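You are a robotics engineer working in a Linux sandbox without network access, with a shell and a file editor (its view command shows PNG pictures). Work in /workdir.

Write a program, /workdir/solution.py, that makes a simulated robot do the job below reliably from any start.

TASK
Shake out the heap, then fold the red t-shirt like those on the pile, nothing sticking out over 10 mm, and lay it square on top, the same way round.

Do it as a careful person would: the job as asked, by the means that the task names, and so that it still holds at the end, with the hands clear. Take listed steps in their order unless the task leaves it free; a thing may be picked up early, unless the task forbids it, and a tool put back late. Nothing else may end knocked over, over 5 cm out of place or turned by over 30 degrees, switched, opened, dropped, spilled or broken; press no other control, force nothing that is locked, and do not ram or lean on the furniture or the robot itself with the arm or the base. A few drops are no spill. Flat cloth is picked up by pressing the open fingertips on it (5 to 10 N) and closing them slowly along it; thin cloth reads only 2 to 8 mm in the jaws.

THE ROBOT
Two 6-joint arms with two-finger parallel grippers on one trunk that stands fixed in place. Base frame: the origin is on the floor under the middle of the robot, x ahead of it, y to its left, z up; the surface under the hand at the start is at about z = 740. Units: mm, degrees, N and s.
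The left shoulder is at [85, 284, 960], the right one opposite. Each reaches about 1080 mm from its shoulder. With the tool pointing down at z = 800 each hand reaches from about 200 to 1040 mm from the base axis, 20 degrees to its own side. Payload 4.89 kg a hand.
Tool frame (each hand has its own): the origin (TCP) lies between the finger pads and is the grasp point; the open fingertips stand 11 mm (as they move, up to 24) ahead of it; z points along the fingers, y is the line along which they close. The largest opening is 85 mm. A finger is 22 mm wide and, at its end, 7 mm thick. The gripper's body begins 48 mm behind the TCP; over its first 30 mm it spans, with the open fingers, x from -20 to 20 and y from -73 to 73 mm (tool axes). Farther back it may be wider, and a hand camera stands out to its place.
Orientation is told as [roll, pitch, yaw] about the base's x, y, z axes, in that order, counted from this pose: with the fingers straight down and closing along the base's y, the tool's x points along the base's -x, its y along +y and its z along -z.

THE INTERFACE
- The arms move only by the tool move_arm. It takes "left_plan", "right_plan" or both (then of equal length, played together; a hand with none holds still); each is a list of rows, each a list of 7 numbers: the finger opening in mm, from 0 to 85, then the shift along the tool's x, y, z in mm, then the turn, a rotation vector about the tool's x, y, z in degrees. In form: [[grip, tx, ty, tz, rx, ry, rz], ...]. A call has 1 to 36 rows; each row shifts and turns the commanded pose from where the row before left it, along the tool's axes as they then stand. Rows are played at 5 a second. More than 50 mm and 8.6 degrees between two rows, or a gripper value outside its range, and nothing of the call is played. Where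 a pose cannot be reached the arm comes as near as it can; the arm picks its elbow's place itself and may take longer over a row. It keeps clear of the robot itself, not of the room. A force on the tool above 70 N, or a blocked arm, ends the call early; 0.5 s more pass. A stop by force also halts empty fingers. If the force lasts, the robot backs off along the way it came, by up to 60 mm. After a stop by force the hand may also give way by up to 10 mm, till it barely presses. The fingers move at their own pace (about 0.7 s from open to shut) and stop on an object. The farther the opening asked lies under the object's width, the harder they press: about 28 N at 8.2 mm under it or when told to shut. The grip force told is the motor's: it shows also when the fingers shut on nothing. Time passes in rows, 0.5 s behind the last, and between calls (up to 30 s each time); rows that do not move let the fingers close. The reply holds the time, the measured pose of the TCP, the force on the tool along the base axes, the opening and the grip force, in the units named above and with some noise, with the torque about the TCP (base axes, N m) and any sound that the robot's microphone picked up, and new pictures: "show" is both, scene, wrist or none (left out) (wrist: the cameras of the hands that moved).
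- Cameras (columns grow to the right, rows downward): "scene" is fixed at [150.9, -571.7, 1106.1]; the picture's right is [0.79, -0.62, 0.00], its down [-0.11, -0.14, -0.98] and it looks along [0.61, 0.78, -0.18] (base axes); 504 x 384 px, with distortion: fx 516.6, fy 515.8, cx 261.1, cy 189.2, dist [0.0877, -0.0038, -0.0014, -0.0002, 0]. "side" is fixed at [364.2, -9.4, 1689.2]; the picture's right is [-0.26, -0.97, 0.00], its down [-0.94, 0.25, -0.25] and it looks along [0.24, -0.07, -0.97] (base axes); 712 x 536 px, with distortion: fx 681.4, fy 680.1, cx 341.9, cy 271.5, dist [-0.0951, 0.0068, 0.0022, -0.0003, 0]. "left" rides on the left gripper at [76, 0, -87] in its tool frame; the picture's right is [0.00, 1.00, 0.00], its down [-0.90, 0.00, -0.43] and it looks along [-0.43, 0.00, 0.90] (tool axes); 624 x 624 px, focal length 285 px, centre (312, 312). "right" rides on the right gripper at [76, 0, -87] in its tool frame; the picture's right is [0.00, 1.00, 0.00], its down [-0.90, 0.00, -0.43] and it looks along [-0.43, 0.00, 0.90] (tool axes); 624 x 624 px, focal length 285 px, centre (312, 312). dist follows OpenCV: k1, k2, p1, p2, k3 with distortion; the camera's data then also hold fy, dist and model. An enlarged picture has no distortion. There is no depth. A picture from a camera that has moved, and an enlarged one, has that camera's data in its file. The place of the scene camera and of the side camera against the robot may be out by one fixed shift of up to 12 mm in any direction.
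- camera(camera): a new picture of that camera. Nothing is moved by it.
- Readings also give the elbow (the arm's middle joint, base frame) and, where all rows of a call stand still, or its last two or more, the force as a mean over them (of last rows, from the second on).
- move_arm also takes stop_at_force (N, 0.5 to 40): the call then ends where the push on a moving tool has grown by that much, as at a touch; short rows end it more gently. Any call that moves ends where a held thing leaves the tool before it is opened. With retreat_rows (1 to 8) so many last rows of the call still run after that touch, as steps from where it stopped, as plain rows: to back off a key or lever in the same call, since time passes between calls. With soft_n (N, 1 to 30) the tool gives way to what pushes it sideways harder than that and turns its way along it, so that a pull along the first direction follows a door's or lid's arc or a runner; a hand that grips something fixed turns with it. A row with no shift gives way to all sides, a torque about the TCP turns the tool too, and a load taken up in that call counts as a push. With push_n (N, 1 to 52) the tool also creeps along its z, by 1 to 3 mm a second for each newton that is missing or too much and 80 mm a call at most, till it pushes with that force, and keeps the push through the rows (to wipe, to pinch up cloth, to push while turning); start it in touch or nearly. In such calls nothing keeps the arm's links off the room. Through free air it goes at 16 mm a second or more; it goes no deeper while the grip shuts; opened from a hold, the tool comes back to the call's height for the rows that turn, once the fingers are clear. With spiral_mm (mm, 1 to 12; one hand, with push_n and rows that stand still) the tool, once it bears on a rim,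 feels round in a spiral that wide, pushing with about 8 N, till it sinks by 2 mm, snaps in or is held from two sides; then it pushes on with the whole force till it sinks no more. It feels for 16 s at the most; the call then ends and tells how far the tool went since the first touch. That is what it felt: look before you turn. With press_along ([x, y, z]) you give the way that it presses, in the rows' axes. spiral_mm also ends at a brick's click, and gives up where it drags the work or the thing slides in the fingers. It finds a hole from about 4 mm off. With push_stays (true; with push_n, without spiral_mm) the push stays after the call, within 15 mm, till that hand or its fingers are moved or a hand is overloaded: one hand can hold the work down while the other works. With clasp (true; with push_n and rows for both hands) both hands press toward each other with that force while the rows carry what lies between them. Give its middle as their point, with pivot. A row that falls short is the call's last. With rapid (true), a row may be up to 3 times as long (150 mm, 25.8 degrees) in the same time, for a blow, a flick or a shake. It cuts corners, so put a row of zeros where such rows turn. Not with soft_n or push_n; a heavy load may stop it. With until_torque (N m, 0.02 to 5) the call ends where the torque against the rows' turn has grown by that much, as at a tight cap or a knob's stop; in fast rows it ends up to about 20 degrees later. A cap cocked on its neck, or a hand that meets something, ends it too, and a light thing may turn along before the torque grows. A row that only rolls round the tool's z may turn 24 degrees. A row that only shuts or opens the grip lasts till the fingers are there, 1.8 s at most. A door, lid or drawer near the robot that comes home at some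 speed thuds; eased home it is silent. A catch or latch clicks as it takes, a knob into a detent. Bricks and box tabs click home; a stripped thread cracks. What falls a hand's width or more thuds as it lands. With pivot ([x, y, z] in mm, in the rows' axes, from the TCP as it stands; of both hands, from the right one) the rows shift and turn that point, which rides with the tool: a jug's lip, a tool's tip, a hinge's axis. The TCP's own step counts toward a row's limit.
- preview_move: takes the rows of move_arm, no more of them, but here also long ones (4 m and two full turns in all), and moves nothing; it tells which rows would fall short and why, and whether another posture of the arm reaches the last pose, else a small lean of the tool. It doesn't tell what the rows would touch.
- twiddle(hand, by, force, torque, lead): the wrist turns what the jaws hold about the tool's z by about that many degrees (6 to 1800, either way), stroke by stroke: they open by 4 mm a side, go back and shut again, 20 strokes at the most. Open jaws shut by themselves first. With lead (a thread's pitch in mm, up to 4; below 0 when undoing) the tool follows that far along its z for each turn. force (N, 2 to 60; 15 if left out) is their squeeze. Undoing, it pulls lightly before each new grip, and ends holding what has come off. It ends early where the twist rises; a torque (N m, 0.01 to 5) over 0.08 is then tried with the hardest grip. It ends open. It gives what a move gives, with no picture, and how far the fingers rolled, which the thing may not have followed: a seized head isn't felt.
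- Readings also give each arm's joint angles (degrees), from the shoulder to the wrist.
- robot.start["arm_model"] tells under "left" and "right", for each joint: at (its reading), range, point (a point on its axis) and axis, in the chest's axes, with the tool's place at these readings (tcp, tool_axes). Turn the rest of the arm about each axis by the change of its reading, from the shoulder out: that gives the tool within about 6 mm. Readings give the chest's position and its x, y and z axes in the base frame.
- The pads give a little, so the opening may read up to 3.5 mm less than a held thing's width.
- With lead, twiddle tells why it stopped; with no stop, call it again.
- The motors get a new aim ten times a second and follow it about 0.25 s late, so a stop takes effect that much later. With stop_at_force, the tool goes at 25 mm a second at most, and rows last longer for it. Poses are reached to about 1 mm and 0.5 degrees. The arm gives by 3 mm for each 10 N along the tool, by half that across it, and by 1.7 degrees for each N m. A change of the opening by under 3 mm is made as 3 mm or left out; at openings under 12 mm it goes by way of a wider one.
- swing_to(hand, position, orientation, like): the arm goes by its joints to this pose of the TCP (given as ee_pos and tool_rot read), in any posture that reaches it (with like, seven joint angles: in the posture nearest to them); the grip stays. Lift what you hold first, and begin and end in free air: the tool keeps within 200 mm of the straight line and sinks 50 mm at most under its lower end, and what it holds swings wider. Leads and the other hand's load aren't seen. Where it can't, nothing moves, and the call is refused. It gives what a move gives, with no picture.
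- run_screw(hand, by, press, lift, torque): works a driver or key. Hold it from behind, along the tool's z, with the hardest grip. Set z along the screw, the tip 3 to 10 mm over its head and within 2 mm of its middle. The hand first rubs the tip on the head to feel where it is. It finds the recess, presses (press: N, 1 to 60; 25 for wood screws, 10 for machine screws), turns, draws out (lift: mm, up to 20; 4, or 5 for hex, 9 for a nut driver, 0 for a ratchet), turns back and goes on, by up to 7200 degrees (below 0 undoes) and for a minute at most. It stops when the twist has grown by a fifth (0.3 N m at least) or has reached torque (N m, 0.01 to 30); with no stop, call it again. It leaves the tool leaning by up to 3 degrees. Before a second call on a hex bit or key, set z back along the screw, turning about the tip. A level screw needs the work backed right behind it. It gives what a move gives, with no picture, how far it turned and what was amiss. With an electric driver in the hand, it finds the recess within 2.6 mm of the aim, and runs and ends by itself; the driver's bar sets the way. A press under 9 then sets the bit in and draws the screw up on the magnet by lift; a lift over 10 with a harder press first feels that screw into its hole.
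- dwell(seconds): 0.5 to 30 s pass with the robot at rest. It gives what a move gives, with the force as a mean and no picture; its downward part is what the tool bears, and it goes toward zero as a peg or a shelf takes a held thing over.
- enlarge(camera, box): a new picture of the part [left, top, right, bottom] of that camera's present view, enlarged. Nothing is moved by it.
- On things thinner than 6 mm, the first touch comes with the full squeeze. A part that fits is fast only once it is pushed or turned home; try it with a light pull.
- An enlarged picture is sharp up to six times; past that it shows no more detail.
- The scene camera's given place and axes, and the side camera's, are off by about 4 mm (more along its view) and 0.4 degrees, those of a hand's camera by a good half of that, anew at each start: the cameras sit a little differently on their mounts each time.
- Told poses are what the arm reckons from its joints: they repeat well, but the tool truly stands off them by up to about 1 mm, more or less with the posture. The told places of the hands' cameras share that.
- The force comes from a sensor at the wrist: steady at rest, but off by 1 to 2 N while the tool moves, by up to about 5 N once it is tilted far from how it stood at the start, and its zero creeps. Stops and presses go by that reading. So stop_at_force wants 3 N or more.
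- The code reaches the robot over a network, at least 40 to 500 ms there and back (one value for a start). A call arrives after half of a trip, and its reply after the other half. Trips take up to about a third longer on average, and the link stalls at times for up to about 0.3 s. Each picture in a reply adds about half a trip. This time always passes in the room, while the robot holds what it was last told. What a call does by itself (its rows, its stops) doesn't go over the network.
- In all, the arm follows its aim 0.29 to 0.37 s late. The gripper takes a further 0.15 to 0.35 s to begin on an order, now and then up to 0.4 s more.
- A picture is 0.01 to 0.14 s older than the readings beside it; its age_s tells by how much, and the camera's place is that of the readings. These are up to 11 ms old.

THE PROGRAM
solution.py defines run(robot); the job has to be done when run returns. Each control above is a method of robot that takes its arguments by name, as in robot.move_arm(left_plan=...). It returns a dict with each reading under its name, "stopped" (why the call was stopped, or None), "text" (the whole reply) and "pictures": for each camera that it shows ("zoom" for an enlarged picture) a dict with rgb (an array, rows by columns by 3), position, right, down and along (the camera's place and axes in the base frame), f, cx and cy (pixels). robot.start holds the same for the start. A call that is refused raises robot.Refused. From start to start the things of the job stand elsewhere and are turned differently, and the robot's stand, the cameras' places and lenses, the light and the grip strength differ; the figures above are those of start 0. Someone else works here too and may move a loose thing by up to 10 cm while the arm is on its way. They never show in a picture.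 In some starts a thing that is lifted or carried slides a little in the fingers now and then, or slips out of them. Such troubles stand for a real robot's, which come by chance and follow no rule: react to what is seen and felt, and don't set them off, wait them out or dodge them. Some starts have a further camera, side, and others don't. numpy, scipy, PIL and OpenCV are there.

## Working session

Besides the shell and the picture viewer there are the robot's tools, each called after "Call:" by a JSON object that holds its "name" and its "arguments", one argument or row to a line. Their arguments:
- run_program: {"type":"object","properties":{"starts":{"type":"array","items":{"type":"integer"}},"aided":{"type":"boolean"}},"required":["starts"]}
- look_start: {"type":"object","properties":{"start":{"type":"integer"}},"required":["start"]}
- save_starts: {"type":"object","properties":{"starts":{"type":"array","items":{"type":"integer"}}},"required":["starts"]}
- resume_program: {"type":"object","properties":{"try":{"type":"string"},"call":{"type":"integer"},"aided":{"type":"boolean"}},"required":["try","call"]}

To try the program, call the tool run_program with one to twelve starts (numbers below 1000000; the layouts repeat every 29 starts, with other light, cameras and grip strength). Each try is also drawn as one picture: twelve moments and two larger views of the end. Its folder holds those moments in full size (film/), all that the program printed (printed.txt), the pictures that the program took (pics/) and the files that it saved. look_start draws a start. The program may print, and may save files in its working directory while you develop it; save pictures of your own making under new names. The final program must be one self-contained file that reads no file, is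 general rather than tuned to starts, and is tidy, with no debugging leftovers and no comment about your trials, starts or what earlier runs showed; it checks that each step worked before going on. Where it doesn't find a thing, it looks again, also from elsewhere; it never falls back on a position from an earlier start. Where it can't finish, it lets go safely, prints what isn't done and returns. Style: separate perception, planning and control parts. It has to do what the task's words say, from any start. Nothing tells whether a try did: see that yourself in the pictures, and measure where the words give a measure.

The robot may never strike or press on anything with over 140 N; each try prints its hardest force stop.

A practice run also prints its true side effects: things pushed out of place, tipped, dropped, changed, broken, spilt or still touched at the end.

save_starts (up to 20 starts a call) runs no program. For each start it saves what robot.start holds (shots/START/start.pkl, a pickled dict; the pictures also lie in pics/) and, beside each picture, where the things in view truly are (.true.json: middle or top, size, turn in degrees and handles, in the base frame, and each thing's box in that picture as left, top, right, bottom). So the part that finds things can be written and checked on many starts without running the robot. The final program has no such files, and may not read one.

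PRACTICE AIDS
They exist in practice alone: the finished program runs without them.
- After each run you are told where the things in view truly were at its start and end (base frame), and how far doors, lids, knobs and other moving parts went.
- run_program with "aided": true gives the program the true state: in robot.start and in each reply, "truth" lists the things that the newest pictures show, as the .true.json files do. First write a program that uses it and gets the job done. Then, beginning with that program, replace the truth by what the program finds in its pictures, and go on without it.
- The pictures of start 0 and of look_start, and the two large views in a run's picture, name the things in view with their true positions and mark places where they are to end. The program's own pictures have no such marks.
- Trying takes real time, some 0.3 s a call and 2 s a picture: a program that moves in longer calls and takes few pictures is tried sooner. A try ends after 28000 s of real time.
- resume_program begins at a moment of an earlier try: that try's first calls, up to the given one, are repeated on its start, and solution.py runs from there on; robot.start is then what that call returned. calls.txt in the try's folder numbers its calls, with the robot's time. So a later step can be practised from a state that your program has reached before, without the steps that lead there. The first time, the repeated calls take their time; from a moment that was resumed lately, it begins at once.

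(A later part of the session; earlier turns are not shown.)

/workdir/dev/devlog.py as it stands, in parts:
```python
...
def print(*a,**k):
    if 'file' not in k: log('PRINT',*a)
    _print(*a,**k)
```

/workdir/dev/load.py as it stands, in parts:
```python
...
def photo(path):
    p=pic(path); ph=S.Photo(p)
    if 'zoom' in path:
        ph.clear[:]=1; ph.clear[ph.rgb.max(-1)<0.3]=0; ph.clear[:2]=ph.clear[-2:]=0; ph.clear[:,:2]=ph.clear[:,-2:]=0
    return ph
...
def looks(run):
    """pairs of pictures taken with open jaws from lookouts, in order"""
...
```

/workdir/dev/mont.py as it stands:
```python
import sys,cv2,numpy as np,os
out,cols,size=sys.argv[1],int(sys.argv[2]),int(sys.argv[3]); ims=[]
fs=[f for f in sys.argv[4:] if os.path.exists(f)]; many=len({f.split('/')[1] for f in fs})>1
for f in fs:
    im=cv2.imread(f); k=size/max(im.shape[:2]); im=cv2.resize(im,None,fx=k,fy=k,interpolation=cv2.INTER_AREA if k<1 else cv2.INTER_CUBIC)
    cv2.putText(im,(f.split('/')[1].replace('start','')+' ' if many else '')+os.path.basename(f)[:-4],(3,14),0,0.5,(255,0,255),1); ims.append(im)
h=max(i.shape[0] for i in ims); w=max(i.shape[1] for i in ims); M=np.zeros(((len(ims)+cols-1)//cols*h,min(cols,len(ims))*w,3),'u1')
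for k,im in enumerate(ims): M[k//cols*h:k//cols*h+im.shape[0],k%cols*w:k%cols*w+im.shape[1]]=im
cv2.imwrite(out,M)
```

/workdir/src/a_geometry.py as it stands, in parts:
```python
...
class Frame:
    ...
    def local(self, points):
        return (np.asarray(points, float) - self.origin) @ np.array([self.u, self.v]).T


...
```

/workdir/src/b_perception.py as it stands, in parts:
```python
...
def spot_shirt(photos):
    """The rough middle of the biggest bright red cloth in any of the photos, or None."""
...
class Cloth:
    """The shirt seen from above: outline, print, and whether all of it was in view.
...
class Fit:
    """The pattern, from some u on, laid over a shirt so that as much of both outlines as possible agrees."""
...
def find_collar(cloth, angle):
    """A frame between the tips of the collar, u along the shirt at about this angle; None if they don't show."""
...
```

Call:
{"name": "run_program", "arguments": {
  "starts": [30,31,34,35,36,39,40,41]
}}

```text
start 30: the program crashed; ended at 137 s after 40 calls; force stops 0; side effects: none; picture: runs/022_start30/film.png
truly, at the start (base frame, mm): patched red t-shirt middle [745.0, 161.0, 763.0], its own corners (two of the hem, then the upper outer ends) [[659.0, 129.0, 742.0], [737.0, 80.0, 755.0], [812.0, 81.0, 751.0], [696.0, 257.0, 741.0]], the middle of its top edge [856.0, 142.0, 755.0], 24% lying open; short divider middle [595.0, 433.0, 757.0], turned -180.0 degrees; long divider middle [595.0, 468.0, 757.0], turned -180.0 degrees; short divider middle [595.0, 503.0, 757.0], turned -180.0 degrees; divider holder middle [595.0, 503.0, 746.0], turned -90.0 degrees; long divider middle [595.0, 538.0, 757.0], turned -180.0 degrees; short divider middle [595.0, 573.0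, 757.0], turned -180.0 degrees; green button tube middle [448.0, 537.0, 762.0], turned -90.0 degrees; pink chalk shaker middle [382.0, 500.0, 760.0], turned -90.0 degrees; blue darning wool middle [382.0, 575.0, 761.0], turned -90.0 degrees; leaflet middle [849.0, 725.0, 873.0], turned -90.0 degrees; folded yellow t-shirt middle [814.0, -159.0, 770.0], turned -65.0 degrees; folded blue t-shirt middle [815.0, -149.0, 750.0], turned -68.0 degrees
truly, at the end (base frame, mm): patched red t-shirt middle [556.0, 52.0, 746.0], its own corners (two of the hem, then the upper outer ends) [[721.0, 162.0, 751.0], [783.0, 11.0, 754.0], [525.0, -89.0, 741.0], [451.0, 109.0, 755.0]], the middle of its top edge [386.0, 5.0, 742.0], 76% lying open; short divider middle [595.0, 433.0, 757.0], turned -180.0 degrees; green button tube middle [448.0, 537.0, 762.0], turned -90.0 degrees; pink chalk shaker middle [382.0, 500.0, 760.0], turned -90.0 degrees; long divider middle [595.0, 468.0, 757.0], turned -180.0 degrees; short divider middle [595.0, 503.0, 757.0], turned -180.0 degrees; long divider middle [595.0, 538.0, 757.0], turned -180.0 degrees; divider holder middle [595.0, 503.0, 746.0], turned -90.0 degrees; blue darning wool middle [382.0, 575.0, 761.0], turned -90.0 degrees; number four slice middle [655.0, -450.0, 749.0], turned -180.0 degrees; short divider middle [595.0, 573.0, 757.0], turned -180.0 degrees
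Traceback (most recent call last):
  File "solution.py", line 1486, in run
    undone = job.do()
  File "solution.py", line 1475, in do
    frame = self.fold_side(frame, side)
  File "solution.py", line 1423, in fold_side
    self.demand(["a side isn't folded straight"] * (side_error(self.cloth, frame, side, half_width) > 16))
                ~~~~~~~~~~~~~~~~~~~~~~~~~~~~~~~~~^~~~~~~~~~~~~~~~~~~~~~~~~~~~~~~~~~~~~~~~~~~~~~~~~~~~~~~~
TypeError: can't multiply sequence by non-int of type 'numpy.bool'

start 31: the program crashed; ended at 128 s after 40 calls; force stops 0; side effects: none; picture: runs/022_start31/film.png
truly, at the start (base frame, mm): patched red t-shirt middle [677.0, -40.0, 763.0], its own corners (two of the hem, then the upper outer ends) [[595.0, -82.0, 742.0], [678.0, -121.0, 755.0], [753.0, -112.0, 751.0], [618.0, 49.0, 741.0]], the middle of its top edge [789.0, -46.0, 755.0], 24% lying open; folded yellow t-shirt middle [793.0, -260.0, 770.0], turned -117.0 degrees; short divider middle [545.0, 283.0, 757.0], turned -180.0 degrees; folded blue t-shirt middle [795.0, -258.0, 750.0], turned -120.0 degrees; long divider middle [545.0, 318.0, 757.0], turned -180.0 degrees; short divider middle [545.0, 353.0, 757.0], turned -180.0 degrees; divider holder middle [545.0, 353.0, 746.0], turned -90.0 degrees; long divider middle [545.0, 388.0, 757.0], turned -180.0 degrees; short divider middle [545.0, 423.0, 757.0], turned -180.0 degrees; number four slice middle [605.0, -599.0, 749.0], turned -180.0 degrees; green button tube middle [398.0, 388.0, 762.0], turned -90.0 degrees; number two slice middle [725.0, -601.0, 749.0], turned -180.0 degrees; pink chalk shaker middle [332.0, 350.0, 760.0], turned -90.0 degrees; hem plate middle [828.0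, -610.0, 744.0], turned 90.0 degrees; blue darning wool middle [332.0, 425.0, 761.0], turned -90.0 degrees; number three slice middle [605.0, -686.0, 749.0], turned -180.0 degrees
truly, at the end (base frame, mm): patched red t-shirt middle [555.0, -31.0, 746.0], its own corners (two of the hem, then the upper outer ends) [[722.0, 81.0, 753.0], [781.0, -75.0, 751.0], [521.0, -199.0, 741.0], [436.0, 4.0, 759.0]], the middle of its top edge [384.0, -73.0, 742.0], 75% lying open; green button tube middle [398.0, 388.0, 762.0], turned -90.0 degrees; long divider middle [545.0, 388.0, 757.0], turned -180.0 degrees; short divider middle [545.0, 423.0, 757.0], turned -180.0 degrees; short divider middle [545.0, 353.0, 757.0], turned -180.0 degrees; long divider middle [545.0, 318.0, 757.0], turned -180.0 degrees; divider holder middle [545.0, 353.0, 746.0], turned -90.0 degrees; short divider middle [545.0, 283.0, 757.0], turned -180.0 degrees
Traceback (most recent call last):
  File "solution.py", line 1486, in run
    undone = job.do()
  File "solution.py", line 1475, in do
    frame = self.fold_side(frame, side)
  File "solution.py", line 1423, in fold_side
    self.demand(["a side isn't folded straight"] * (side_error(self.cloth, frame, side, half_width) > 16))
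                ~~~~~~~~~~~~~~~~~~~~~~~~~~~~~~~~~^~~~~~~~~~~~~~~~~~~~~~~~~~~~~~~~~~~~~~~~~~~~~~~~~~~~~~~~
TypeError: can't multiply sequence by non-int of type 'numpy.bool'

start 34: the program crashed; ended at 116 s after 40 calls; force stops 0; side effects: none; picture: runs/022_start34/film.png
truly, at the start (base frame, mm): patched red t-shirt middle [682.0, -199.0, 763.0], its own corners (two of the hem, then the upper outer ends) [[593.0, -220.0, 742.0], [664.0, -278.0, 755.0], [739.0, -287.0, 751.0], [646.0, -98.0, 741.0]], the middle of its top edge [790.0, -232.0, 755.0], 24% lying open; short divider middle [595.0, 133.0, 757.0], turned -180.0 degrees; long divider middle [595.0, 168.0, 757.0], turned -180.0 degrees; short divider middle [595.0, 203.0, 757.0], turned -180.0 degrees; divider holder middle [595.0, 203.0, 746.0], turned -90.0 degrees; long divider middle [595.0, 238.0, 757.0], turned -180.0 degrees; short divider middle [595.0, 273.0, 757.0], turned -180.0 degrees; green button tube middle [448.0, 238.0, 762.0], turned -90.0 degrees; folded yellow t-shirt middle [817.0, -389.0, 770.0], turned -78.0 degrees; number four slice middle [655.0, -749.0, 749.0], turned -180.0 degrees; folded blue t-shirt middle [821.0, -379.0, 750.0], turned -81.0 degrees; leaflet middle [849.0, 425.0, 873.0], turned -90.0 degrees; number two slice middle [775.0, -751.0, 749.0], turned -180.0 degrees
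truly, at the end (base frame, mm): patched red t-shirt middle [574.0, -109.0, 747.0], its own corners (two of the hem, then the upper outer ends) [[727.0, -31.0, 765.0], [782.0, -214.0, 743.0], [495.0, -272.0, 741.0], [465.0, -20.0, 757.0]], the middle of its top edge [400.0, -104.0, 742.0], 73% lying open; blue darning wool middle [382.0, 275.0, 761.0], turned -90.0 degrees; green button tube middle [448.0, 238.0, 762.0], turned -90.0 degrees; short divider middle [595.0, 273.0, 757.0], turned -180.0 degrees; long divider middle [595.0, 238.0, 757.0], turned -180.0 degrees; pink chalk shaker middle [382.0, 200.0, 760.0], turned -90.0 degrees; short divider middle [595.0, 203.0, 757.0], turned -180.0 degrees
Traceback (most recent call last):
  File "solution.py", line 1486, in run
    undone = job.do()
  File "solution.py", line 1475, in do
    frame = self.fold_side(frame, side)
  File "solution.py", line 1423, in fold_side
    self.demand(["a side isn't folded straight"] * (side_error(self.cloth, frame, side, half_width) > 16))
                ~~~~~~~~~~~~~~~~~~~~~~~~~~~~~~~~~^~~~~~~~~~~~~~~~~~~~~~~~~~~~~~~~~~~~~~~~~~~~~~~~~~~~~~~~
TypeError: can't multiply sequence by non-int of type 'numpy.bool'

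start 35: the program crashed; ended at 244 s after 77 calls; force stops 0; side effects: none; picture: runs/022_start35/film.png
truly, at the start (base frame, mm): patched red t-shirt middle [777.0, -67.0, 763.0], its own corners (two of the hem, then the upper outer ends) [[686.0, -69.0, 742.0], [744.0, -140.0, 755.0], [815.0, -164.0, 751.0], [763.0, 39.0, 741.0]], the middle of its top edge [876.0, -121.0, 755.0], 24% lying open; short divider middle [645.0, 283.0, 757.0], turned -180.0 degrees; long divider middle [645.0, 318.0, 757.0], turned -180.0 degrees; green button tube middle [498.0, 387.0, 762.0], turned -90.0 degrees; short divider middle [645.0, 353.0, 757.0], turned -180.0 degrees; pink chalk shaker middle [432.0, 350.0, 760.0], turned -90.0 degrees; divider holder middle [645.0, 353.0, 746.0], turned -90.0 degrees; long divider middle [645.0, 388.0, 757.0], turned -180.0 degrees; folded yellow t-shirt middle [699.0, -337.0, 770.0], turned -102.0 degrees; short divider middle [645.0, 423.0, 757.0], turned -180.0 degrees; blue darning wool middle [432.0, 425.0, 761.0], turned -90.0 degrees; folded blue t-shirt middle [703.0, -333.0, 750.0], turned -104.0 degrees; number four slice middle [705.0, -600.0, 749.0], turned -180.0 degrees
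truly, at the end (base frame, mm): patched red t-shirt middle [605.0, 0.0, 746.0], its own corners (two of the hem, then the upper outer ends) [[800.0, 32.0, 757.0], [796.0, -118.0, 748.0], [525.0, -139.0, 741.0], [540.0, 97.0, 760.0]], the middle of its top edge [430.0, 24.0, 742.0], 73% lying open; green button tube middle [498.0, 387.0, 762.0], turned -90.0 degrees; blue darning wool middle [432.0, 425.0, 761.0], turned -90.0 degrees; pink chalk shaker middle [432.0, 350.0, 760.0], turned -90.0 degrees; long divider middle [645.0, 388.0, 757.0], turned -180.0 degrees; short divider middle [645.0, 423.0, 757.0], turned -180.0 degrees; short divider middle [645.0, 353.0, 757.0], turned -180.0 degrees; long divider middle [645.0, 318.0, 757.0], turned -180.0 degrees; divider holder middle [645.0, 353.0, 746.0], turned -90.0 degrees; short divider middle [645.0, 283.0, 757.0], turned -180.0 degrees; folded yellow t-shirt middle [699.0, -337.0, 770.0], turned -102.0 degrees
Traceback (most recent call last):
  File "solution.py", line 1486, in run
    undone = job.do()
  File "solution.py", line 1475, in do
    frame = self.fold_side(frame, side)
  File "solution.py", line 1423, in fold_side
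    self.demand(["a side isn't folded straight"] * (side_error(self.cloth, frame, side, half_width) > 16))
                ~~~~~~~~~~~~~~~~~~~~~~~~~~~~~~~~~^~~~~~~~~~~~~~~~~~~~~~~~~~~~~~~~~~~~~~~~~~~~~~~~~~~~~~~~
TypeError: can't multiply sequence by non-int of type 'numpy.bool'

start 36: the program crashed; ended at 128 s after 40 calls; force stops 0; side effects: none; picture: runs/022_start36/film.png
truly, at the start (base frame, mm): patched red t-shirt middle [717.0, -62.0, 763.0], its own corners (two of the hem, then the upper outer ends) [[627.0, -73.0, 742.0], [691.0, -138.0, 755.0], [764.0, -155.0, 751.0], [692.0, 43.0, 741.0]], the middle of its top edge [821.0, -106.0, 755.0], 24% lying open; folded yellow t-shirt middle [769.0, -291.0, 770.0], turned -59.0 degrees; folded blue t-shirt middle [770.0, -284.0, 750.0], turned -62.0 degrees; short divider middle [545.0, 283.0, 757.0], turned -180.0 degrees; long divider middle [545.0, 318.0, 757.0], turned -180.0 degrees; short divider middle [545.0, 353.0, 757.0], turned -180.0 degrees; divider holder middle [545.0, 353.0, 746.0], turned -90.0 degrees; long divider middle [545.0, 388.0, 757.0], turned -180.0 degrees; number two slice middle [725.0, -601.0, 749.0], turned -180.0 degrees; number four slice middle [605.0, -600.0, 749.0], turned -180.0 degrees; short divider middle [545.0, 423.0, 757.0], turned -180.0 degrees; hem plate middle [828.0, -610.0, 744.0], turned 90.0 degrees; green button tube middle [398.0, 387.0, 762.0], turned -90.0 degrees; number eight slice middle [725.0, -683.0, 749.0], turned -180.0 degrees; number three slice middle [605.0, -686.0, 749.0], turned -180.0 degrees
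truly, at the end (base frame, mm): patched red t-shirt middle [559.0, -16.0, 746.0], its own corners (two of the hem, then the upper outer ends) [[741.0, 65.0, 756.0], [772.0, -89.0, 744.0], [501.0, -153.0, 741.0], [459.0, 34.0, 761.0]], the middle of its top edge [383.0, -28.0, 742.0], 74% lying open; green button tube middle [398.0, 387.0, 762.0], turned -90.0 degrees; long divider middle [545.0, 388.0, 757.0], turned -180.0 degrees; short divider middle [545.0, 423.0, 757.0], turned -180.0 degrees; short divider middle [545.0, 353.0, 757.0], turned -180.0 degrees; long divider middle [545.0, 318.0, 757.0], turned -180.0 degrees; divider holder middle [545.0, 353.0, 746.0], turned -90.0 degrees; short divider middle [545.0, 283.0, 757.0], turned -180.0 degrees; blue darning wool middle [332.0, 425.0, 761.0], turned -90.0 degrees; pink chalk shaker middle [332.0, 350.0, 760.0], turned -90.0 degrees
Traceback (most recent call last):
  File "solution.py", line 1486, in run
    undone = job.do()
  File "solution.py", line 1475, in do
    frame = self.fold_side(frame, side)
  File "solution.py", line 1423, in fold_side
    self.demand(["a side isn't folded straight"] * (side_error(self.cloth, frame, side, half_width) > 16))
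                ~~~~~~~~~~~~~~~~~~~~~~~~~~~~~~~~~^~~~~~~~~~~~~~~~~~~~~~~~~~~~~~~~~~~~~~~~~~~~~~~~~~~~~~~~
TypeError: can't multiply sequence by non-int of type 'numpy.bool'

start 39: the program crashed; ended at 170 s after 58 calls; force stops 0; side effects: none; picture: runs/022_start39/film.png
truly, at the start (base frame, mm): patched red t-shirt middle [609.0, -108.0, 763.0], its own corners (two of the hem, then the upper outer ends) [[520.0, -91.0, 742.0], [561.0, -173.0, 755.0], [625.0, -210.0, 751.0], [618.0, -1.0, 741.0]], the middle of its top edge [694.0, -182.0, 755.0], 24% lying open; short divider middle [495.0, 233.0, 757.0], turned -180.0 degrees; folded yellow t-shirt middle [714.0, -298.0, 770.0], turned -88.0 degrees; long divider middle [495.0, 268.0, 757.0], turned -180.0 degrees; folded blue t-shirt middle [720.0, -292.0, 750.0], turned -91.0 degrees; short divider middle [495.0, 303.0, 757.0], turned -180.0 degrees; divider holder middle [495.0, 303.0, 746.0], turned -90.0 degrees; long divider middle [495.0, 338.0, 757.0], turned -180.0 degrees; short divider middle [495.0, 373.0, 757.0], turned -180.0 degrees; number two slice middle [675.0, -651.0, 749.0], turned -180.0 degrees; number four slice middle [555.0, -650.0, 749.0], turned -180.0 degrees; green button tube middle [348.0, 337.0, 762.0], turned -90.0 degrees; hem plate middle [778.0, -660.0, 744.0], turned 90.0 degrees; pink chalk shaker middle [282.0, 300.0, 760.0], turned -90.0 degrees
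truly, at the end (base frame, mm): patched red t-shirt middle [541.0, -30.0, 746.0], its own corners (two of the hem, then the upper outer ends) [[707.0, 77.0, 750.0], [770.0, -65.0, 750.0], [515.0, -176.0, 741.0], [448.0, 2.0, 764.0]], the middle of its top edge [371.0, -75.0, 742.0], 73% lying open; short divider middle [495.0, 373.0, 757.0], turned -180.0 degrees; long divider middle [495.0, 338.0, 757.0], turned -180.0 degrees; short divider middle [495.0, 303.0, 757.0], turned -180.0 degrees; green button tube middle [348.0, 337.0, 762.0], turned -90.0 degrees; long divider middle [495.0, 268.0, 757.0], turned -180.0 degrees; divider holder middle [495.0, 303.0, 746.0], turned -90.0 degrees; short divider middle [495.0, 233.0, 757.0], turned -180.0 degrees; blue darning wool middle [282.0, 375.0, 761.0], turned -90.0 degrees; leaflet middle [749.0, 525.0, 873.0], turned -90.0 degrees; pink chalk shaker middle [282.0, 300.0, 760.0], turned -90.0 degrees
Traceback (most recent call last):
  File "solution.py", line 1486, in run
    undone = job.do()
  File "solution.py", line 1475, in do
    frame = self.fold_side(frame, side)
  File "solution.py", line 1423, in fold_side
    self.demand(["a side isn't folded straight"] * (side_error(self.cloth, frame, side, half_width) > 16))
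                ~~~~~~~~~~~~~~~~~~~~~~~~~~~~~~~~~^~~~~~~~~~~~~~~~~~~~~~~~~~~~~~~~~~~~~~~~~~~~~~~~~~~~~~~~
TypeError: can't multiply sequence by non-int of type 'numpy.bool'

start 40: the program crashed; ended at 136 s after 40 calls; force stops 0; side effects: none; picture: runs/022_start40/film.png
truly, at the start (base frame, mm): patched red t-shirt middle [586.0, 11.0, 763.0], its own corners (two of the hem, then the upper outer ends) [[497.0, 29.0, 742.0], [537.0, -54.0, 755.0], [602.0, -92.0, 751.0], [595.0, 118.0, 741.0]], the middle of its top edge [671.0, -63.0, 755.0], 24% lying open; folded yellow t-shirt middle [650.0, -308.0, 770.0], turned -79.0 degrees; folded blue t-shirt middle [655.0, -298.0, 750.0], turned -82.0 degrees; short divider middle [545.0, 283.0, 757.0], turned -180.0 degrees; long divider middle [545.0, 318.0, 757.0], turned -180.0 degrees; short divider middle [545.0, 353.0, 757.0], turned -180.0 degrees; divider holder middle [545.0, 353.0, 746.0], turned -90.0 degrees; long divider middle [545.0, 388.0, 757.0], turned -180.0 degrees; green button tube middle [398.0, 387.0, 762.0], turned -90.0 degrees; short divider middle [545.0, 423.0, 757.0], turned -180.0 degrees; pink chalk shaker middle [332.0, 350.0, 760.0], turned -90.0 degrees; number four slice middle [605.0, -600.0, 749.0], turned -180.0 degrees; blue darning wool middle [332.0, 425.0, 761.0], turned -90.0 degrees; number two slice middle [725.0, -601.0, 749.0], turned -180.0 degrees
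truly, at the end (base frame, mm): patched red t-shirt middle [541.0, -23.0, 746.0], its own corners (two of the hem, then the upper outer ends) [[731.0, 20.0, 758.0], [734.0, -130.0, 750.0], [468.0, -148.0, 741.0], [448.0, 50.0, 758.0]], the middle of its top edge [366.0, -13.0, 742.0], 75% lying open; green button tube middle [398.0, 387.0, 762.0], turned -90.0 degrees; long divider middle [545.0, 388.0, 757.0], turned -180.0 degrees; short divider middle [545.0, 423.0, 757.0], turned -180.0 degrees; short divider middle [545.0, 353.0, 757.0], turned -180.0 degrees; long divider middle [545.0, 318.0, 757.0], turned -180.0 degrees; divider holder middle [545.0, 353.0, 746.0], turned -90.0 degrees; short divider middle [545.0, 283.0, 757.0], turned -180.0 degrees; blue darning wool middle [332.0, 425.0, 761.0], turned -90.0 degrees; pink chalk shaker middle [332.0, 350.0, 760.0], turned -90.0 degrees; folded yellow t-shirt middle [650.0, -308.0, 770.0], turned -79.0 degrees; folded blue t-shirt middle [655.0, -298.0, 750.0], turned -82.0 degrees
Traceback (most recent call last):
  File "solution.py", line 1486, in run
    undone = job.do()
  File "solution.py", line 1475, in do
    frame = self.fold_side(frame, side)
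  File "solution.py", line 1423, in fold_side
    self.demand(["a side isn't folded straight"] * (side_error(self.cloth, frame, side, half_width) > 16))
                ~~~~~~~~~~~~~~~~~~~~~~~~~~~~~~~~~^~~~~~~~~~~~~~~~~~~~~~~~~~~~~~~~~~~~~~~~~~~~~~~~~~~~~~~~
TypeError: can't multiply sequence by non-int of type 'numpy.bool'

start 41: the program crashed; ended at 126 s after 40 calls; force stops 0; side effects: none; picture: runs/022_start41/film.png
truly, at the start (base frame, mm): patched red t-shirt middle [606.0, -90.0, 763.0], its own corners (two of the hem, then the upper outer ends) [[521.0, -123.0, 742.0], [599.0, -171.0, 755.0], [674.0, -169.0, 751.0], [556.0, 5.0, 741.0]], the middle of its top edge [717.0, -108.0, 755.0], 24% lying open; short divider middle [495.0, 233.0, 757.0], turned -180.0 degrees; folded yellow t-shirt middle [602.0, -345.0, 770.0], turned -61.0 degrees; long divider middle [495.0, 268.0, 757.0], turned -180.0 degrees; folded blue t-shirt middle [603.0, -338.0, 750.0], turned -63.0 degrees; short divider middle [495.0, 303.0, 757.0], turned -180.0 degrees; divider holder middle [495.0, 303.0, 746.0], turned -90.0 degrees; long divider middle [495.0, 338.0, 757.0], turned -180.0 degrees; short divider middle [495.0, 373.0, 757.0], turned -180.0 degrees; green button tube middle [348.0, 337.0, 762.0], turned -90.0 degrees
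truly, at the end (base frame, mm): patched red t-shirt middle [540.0, -31.0, 746.0], its own corners (two of the hem, then the upper outer ends) [[722.0, 42.0, 761.0], [757.0, -114.0, 751.0], [475.0, -170.0, 741.0], [433.0, 22.0, 764.0]], the middle of its top edge [365.0, -43.0, 742.0], 73% lying open; short divider middle [495.0, 373.0, 757.0], turned -180.0 degrees; long divider middle [495.0, 338.0, 757.0], turned -180.0 degrees; folded yellow t-shirt middle [602.0, -345.0, 770.0], turned -61.0 degrees; short divider middle [495.0, 303.0, 757.0], turned -180.0 degrees; green button tube middle [348.0, 337.0, 762.0], turned -90.0 degrees; long divider middle [495.0, 268.0, 757.0], turned -180.0 degrees; divider holder middle [495.0, 303.0, 746.0], turned -90.0 degrees; folded blue t-shirt middle [603.0, -338.0, 750.0], turned -63.0 degrees; short divider middle [495.0, 233.0, 757.0], turned -180.0 degrees; leaflet middle [749.0, 525.0, 873.0], turned -90.0 degrees
Traceback (most recent call last):
  File "solution.py", line 1486, in run
    undone = job.do()
  File "solution.py", line 1475, in do
    frame = self.fold_side(frame, side)
  File "solution.py", line 1423, in fold_side
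    self.demand(["a side isn't folded straight"] * (side_error(self.cloth, frame, side, half_width) > 16))
                ~~~~~~~~~~~~~~~~~~~~~~~~~~~~~~~~~^~~~~~~~~~~~~~~~~~~~~~~~~~~~~~~~~~~~~~~~~~~~~~~~~~~~~~~~
TypeError: can't multiply sequence by non-int of type 'numpy.bool'
```

```bash
cd /workdir; for s in 30 31 34 35 36 39 40 41; do echo == $s; grep -v "^  move" runs/022_start$s/log.txt | cut -c1-170; done; ls runs/022_start35
```

```text
== 30
PILE True [ 809. -162.] 24.9 191 175 780
LOOK 1 area 28160.0 print None
SPREAD single (['left'], Frame(origin=array([800.,  96.]), angle=0))
LOOK 2 area 46447.0 print None
SPREAD ends (['left', 'right'], Frame(origin=array([400., 112.]), angle=180))
LOOK 3 area 84470.0 print None
SPREAD hem (['left', 'right'], Frame(origin=array([720., 128.]), angle=20))
LOOK 4 area 113681.0 print None
LOOK 5 area 91572.0 print None
WIDTH [96, 99, 100, 100, 97, 98, 100, 102, 102, 99, 96] err 21 end [390, 390, 390]
WIDTH [100, 136, 164, 168, 173, 178, 133, 131, 130, 129, 128] err 97 end [390, 390, 390]
== 31
PILE True [ 789. -261.] -26.8 190 174 781
LOOK 1 area 27698.0 print None
SPREAD single (['left'], Frame(origin=array([800.,  96.]), angle=0))
LOOK 2 area 45072.0 print None
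SPREAD ends (['left', 'right'], Frame(origin=array([368.,  16.]), angle=180))
LOOK 3 area 83879.0 print None
SPREAD hem (['left', 'right'], Frame(origin=array([720.,  48.]), angle=20))
LOOK 4 area 113886.0 print None
LOOK 5 area 89080.0 print None
WIDTH [86, 87, 88, 88, 88, 87, 88, 89, 89, 89, 85] err 11 end [386, 386, 386]
WIDTH [104, 139, 172, 187, 190, 164, 136, 135, 135, 134, 134] err 111 end [386, 386, 386]
== 34
PILE True [ 815. -390.] 12.4 191 176 785
LOOK 1 area 28119.0 print None
SPREAD single (['right'], Frame(origin=array([ 800., -192.]), angle=0))
LOOK 2 area 45691.0 print None
SPREAD ends (['left', 'right'], Frame(origin=array([ 416., -128.]), angle=180))
LOOK 3 area 91826.0 print None
SPREAD hem (['left', 'right'], Frame(origin=array([736., -80.]), angle=10))
LOOK 4 area 114019.0 print None
LOOK 5 area 90343.0 print None
WIDTH [82, 87, 89, 92, 89, 87, 85, 82, 79, 71, 63] err 19 end [385, 385, 370]
WIDTH [122, 158, 189, 202, 201, 149, 146, 146, 145, 146, 147] err 120 end [385, 385, 370]
== 35
PILE True [ 699. -336.] -11.6 190 174 781
LOOK 1 area 27534.0 print None
SPREAD single (['left'], Frame(origin=array([848., 128.]), angle=0))
LOOK 2 area 40533.0 print None
SPREAD ends (['left', 'right'], Frame(origin=array([448.,  32.]), angle=180))
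LOOK 3 area 36322.0 print None
SPREAD single (['left'], Frame(origin=array([848., 128.]), angle=0))
LOOK 4 area 47645.0 print None
SPREAD single (['left'], Frame(origin=array([848., 128.]), angle=0))
LOOK 5 area 80753.0 print [649.62284483  88.90409483]
SPREAD ends (['left', 'right'], Frame(origin=array([448.,  16.]), angle=180))
LOOK 6 area 90882.0 print [551.89473684  54.76632681]
SPREAD sleeves (['left', 'right'], Frame(origin=array([448.,  16.]), angle=180))
LOOK 7 area 79530.0 print None
SPREAD hem (['left', 'right'], Frame(origin=array([784.,   0.]), angle=0))
LOOK 8 area 111093.0 print None
LOOK 9 area 87966.0 print None
WIDTH [83, 84, 85, 85, 84, 82, 84, 84, 82, 83, 80] err 5 end [388, 387, 387]
WIDTH [104, 139, 176, 179, 173, 162, 142, 142, 142, 141, 141] err 94 end [388, 387, 387]
== 36
PILE True [ 766. -294.] 30.8 189 174 782
LOOK 1 area 27775.0 print None
SPREAD single (['left'], Frame(origin=array([800.,  96.]), angle=0))
LOOK 2 area 45956.0 print None
SPREAD ends (['left', 'right'], Frame(origin=array([368., -16.]), angle=180))
LOOK 3 area 87269.0 print None
SPREAD hem (['left', 'right'], Frame(origin=array([736.,  32.]), angle=10))
LOOK 4 area 113633.0 print None
LOOK 5 area 88684.0 print None
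WIDTH [86, 88, 88, 87, 85, 87, 88, 90, 91, 89, 86] err 12 end [386, 387, 387]
WIDTH [107, 144, 169, 176, 186, 144, 139, 138, 136, 135, 134] err 107 end [386, 387, 387]
== 39
PILE True [ 712. -301.] 2.0 189 173 782
LOOK 1 area 27894.0 print None
SPREAD single (['right'], Frame(origin=array([800., -80.]), angle=0))
LOOK 2 area 39539.0 print None
SPREAD single (['right'], Frame(origin=array([800., -80.]), angle=0))
LOOK 3 area 53358.0 print None
SPREAD ends (['left', 'right'], Frame(origin=array([400., -48.]), angle=190))
LOOK 4 area 88089.0 print None
SPREAD sleeves (['left', 'right'], Frame(origin=array([400., -48.]), angle=190))
LOOK 5 area 79789.0 print None
SPREAD hem (['left', 'right'], Frame(origin=array([704.,  48.]), angle=20))
LOOK 6 area 113582.0 print None
LOOK 7 area 87985.0 print None
WIDTH [84, 86, 87, 87, 85, 85, 85, 85, 85, 82, 82] err 5 end [386, 386, 390]
WIDTH [102, 140, 171, 177, 186, 161, 141, 139, 138, 138, 138] err 104 end [386, 386, 390]
== 40
PILE True [ 649. -307.] 11.3 186 170 784
LOOK 1 area 27230.0 print None
SPREAD single (['left'], Frame(origin=array([800.,  96.]), angle=0))
LOOK 2 area 44710.0 print None
SPREAD ends (['left', 'right'], Frame(origin=array([368.,   0.]), angle=180))
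LOOK 3 area 84619.0 print None
SPREAD hem (['left', 'right'], Frame(origin=array([720.,   0.]), angle=0))
LOOK 4 area 111857.0 print None
LOOK 5 area 88703.0 print None
WIDTH [97, 98, 100, 97, 95, 96, 98, 98, 97, 93, 90] err 19 end [384, 384, 383]
WIDTH [100, 135, 162, 168, 175, 178, 133, 131, 130, 128, 125] err 100 end [384, 384, 383]
== 41
PILE True [ 602. -349.] 29.6 189 172 783
LOOK 1 area 27389.0 print None
SPREAD single (['right'], Frame(origin=array([800., -96.]), angle=0))
LOOK 2 area 45264.0 print None
SPREAD ends (['left', 'right'], Frame(origin=array([368., -32.]), angle=180))
LOOK 3 area 80907.0 print None
SPREAD hem (['left', 'right'], Frame(origin=array([720.,  16.]), angle=10))
LOOK 4 area 111420.0 print None
LOOK 5 area 86666.0 print None
WIDTH [83, 85, 87, 86, 85, 85, 86, 86, 85, 85, 84] err 7 end [384, 386, 388]
WIDTH [107, 142, 171, 172, 174, 140, 136, 136, 135, 134, 133] err 92 end [384, 386, 388]
calls.txt
film
film.png
log.txt
pics
printed.txt
solution.py
v01.png
v02.png
v03.png
v04.png
v05.png
v06.png
v07.png
v08.png
v09.png
```

```bash
cd /workdir; python3 dev/mont.py dev/a.png 4 440 runs/022_start30/v0{4,5}.png runs/022_start40/v0{4,5}.png runs/022_start34/v0{4,5}.png runs/022_start41/v0{4,5}.png runs/022_start31/v0{4,5}.png runs/022_start36/v0{4,5}.png
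```

```text
(no output)
```

View /workdir/dev/a.png

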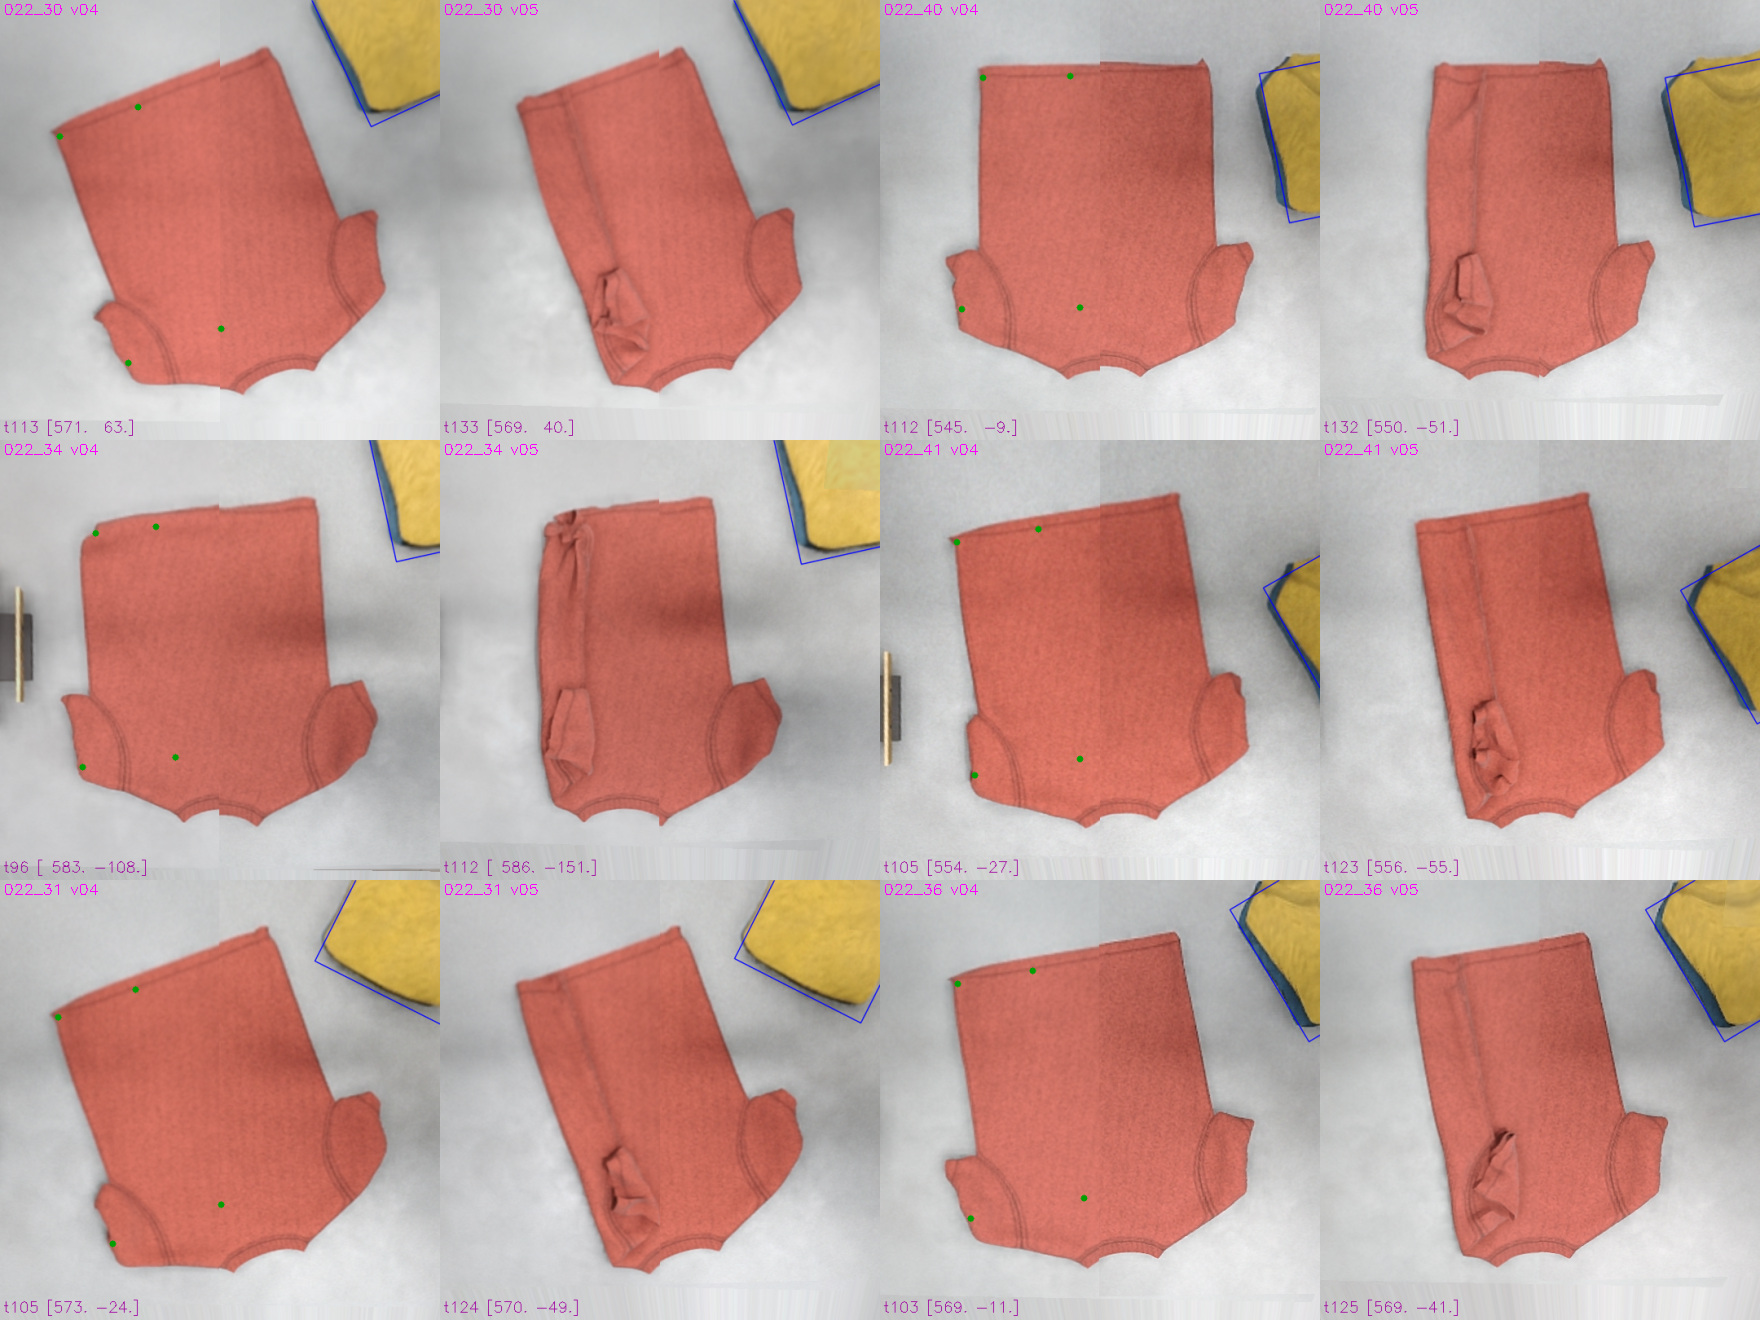

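```bash
cd /workdir; cat > dev/t17.py <<'E'
import sys; sys.path.insert(0,'dev')
from load import *
np.set_printoptions(precision=1,suppress=True)
from scipy.spatial import cKDTree
ims=[]
for s in (30,31,34,35,36,39,40,41):
    L=looks(f'022_start{s}')
    for k in (-2,-1):
        ph=[photo(f) for f in L[k]]; mid=S.spot_shirt(ph)
        cs=[S.Cloth([p],mid,744) for p in ph]; c=S.Cloth(ph,mid,744)
        a,b=cs; T=cKDTree(b.outline); P=a.outline.copy(); tot=np.zeros(4)
        for it in range(6):
            d,i=T.query(P); n=b.normals[i]; arm=(P-mid)/200; w=1/(1+(d/6)**2)
            R=np.column_stack([n,arm[:,0]*n[:,1]-arm[:,1]*n[:,0],(arm*n).sum(1)]); e=((b.outline[i]-P)*n).sum(1)
            x=np.linalg.solve((R.T*w)@R,(R.T*w)@e); tot+=x
            P=P+x[:2]+x[2]*arm@[[0,1],[-1,0]]+x[3]*arm
        f=S.Fit(c).frame; col=S.find_collar(c,f.angle)
        print(s,k,'shift',tot[:2],'rot %.2f scale %.3f'%(np.degrees(tot[2]/200),tot[3]/200),'res %.1f'%np.median(d),a.whole,b.whole,'fit',f.origin,round(f.angle,1),'collar',col and (f.local(col.origin),round(col.angle,1)))
E
python3 dev/t17.py
```

```text
30 -2 shift [-5.   2.7] rot -0.15 scale -0.010 res 0.9 True True fit [258.9 128.3] -4.0 collar None
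30 -1 shift [-5.5  2.9] rot -0.42 scale -0.015 res 1.0 False True fit [370.7   5.3] 20.3 collar (array([-0.1, -7.4]), np.float64(19.0))
31 -2 shift [1.1 4.6] rot -0.61 scale 0.002 res 1.2 True True fit [371.4 -80.5] 19.9 collar (array([ 2.8, -5.3]), np.float64(19.7))
31 -1 shift [1.  4.4] rot -0.52 scale 0.001 res 1.1 False True fit [369.  -72.1] 19.8 collar (array([ 1.8, -7.3]), np.float64(19.3))
34 -2 shift [-5.5  3.4] rot -0.49 scale 0.009 res 1.0 True True fit [ 380.7 -107.2] 3.8 collar (array([ 2.6, -2.6]), np.float64(6.0))
34 -1 shift [-5.8  2.8] rot -0.63 scale 0.013 res 1.3 True True fit [729.   27.5] -143.6 collar None
35 -2 shift [5.9 6.2] rot -0.79 scale 0.002 res 1.7 True True fit [416.9  16.3] -1.2 collar (array([0.5, 1.9]), np.float64(-1.2))
35 -1 shift [5.1 4.3] rot -0.77 scale -0.002 res 1.3 True True fit [780.9 122. ] -151.0 collar None
36 -2 shift [1.7 3.2] rot -0.28 scale 0.001 res 1.0 True True fit [241.  -10.9] -2.8 collar None
36 -1 shift [1.9 2.5] rot -0.39 scale 0.004 res 0.9 True True fit [368.7 -36.7] 10.4 collar (array([ 2.1, -2.9]), np.float64(10.0))
39 -2 shift [-2.2  3.3] rot -0.28 scale 0.001 res 1.0 False True fit [358.3 -87.6] 20.9 collar (array([ 1.4, -1.7]), np.float64(21.3))
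39 -1 shift [-1.2  3.7] rot -0.32 scale 0.005 res 1.0 False True fit [359.1 -77.8] 21.1 collar (array([ 1.5, -4.6]), np.float64(20.9))
40 -2 shift [4.5 4.6] rot -0.13 scale -0.005 res 1.1 True True fit [349.3  -8.6] 0.7 collar (array([ 3.8, -5.9]), np.float64(0.7))
40 -1 shift [4.8 5.9] rot -0.20 scale -0.003 res 1.2 True True fit [708.3 109.7] -148.2 collar None
41 -2 shift [1.3 5.9] rot -0.75 scale 0.000 res 0.9 True True fit [352.2 -46.9] 9.2 collar (array([ 1.9, -6.4]), np.float64(9.0))
41 -1 shift [0.9 3.8] rot -0.45 scale -0.002 res 0.9 True True fit [353.6 -41.5] 10.0 collar (array([ 2.8, -9.8]), np.float64(10.1))
```

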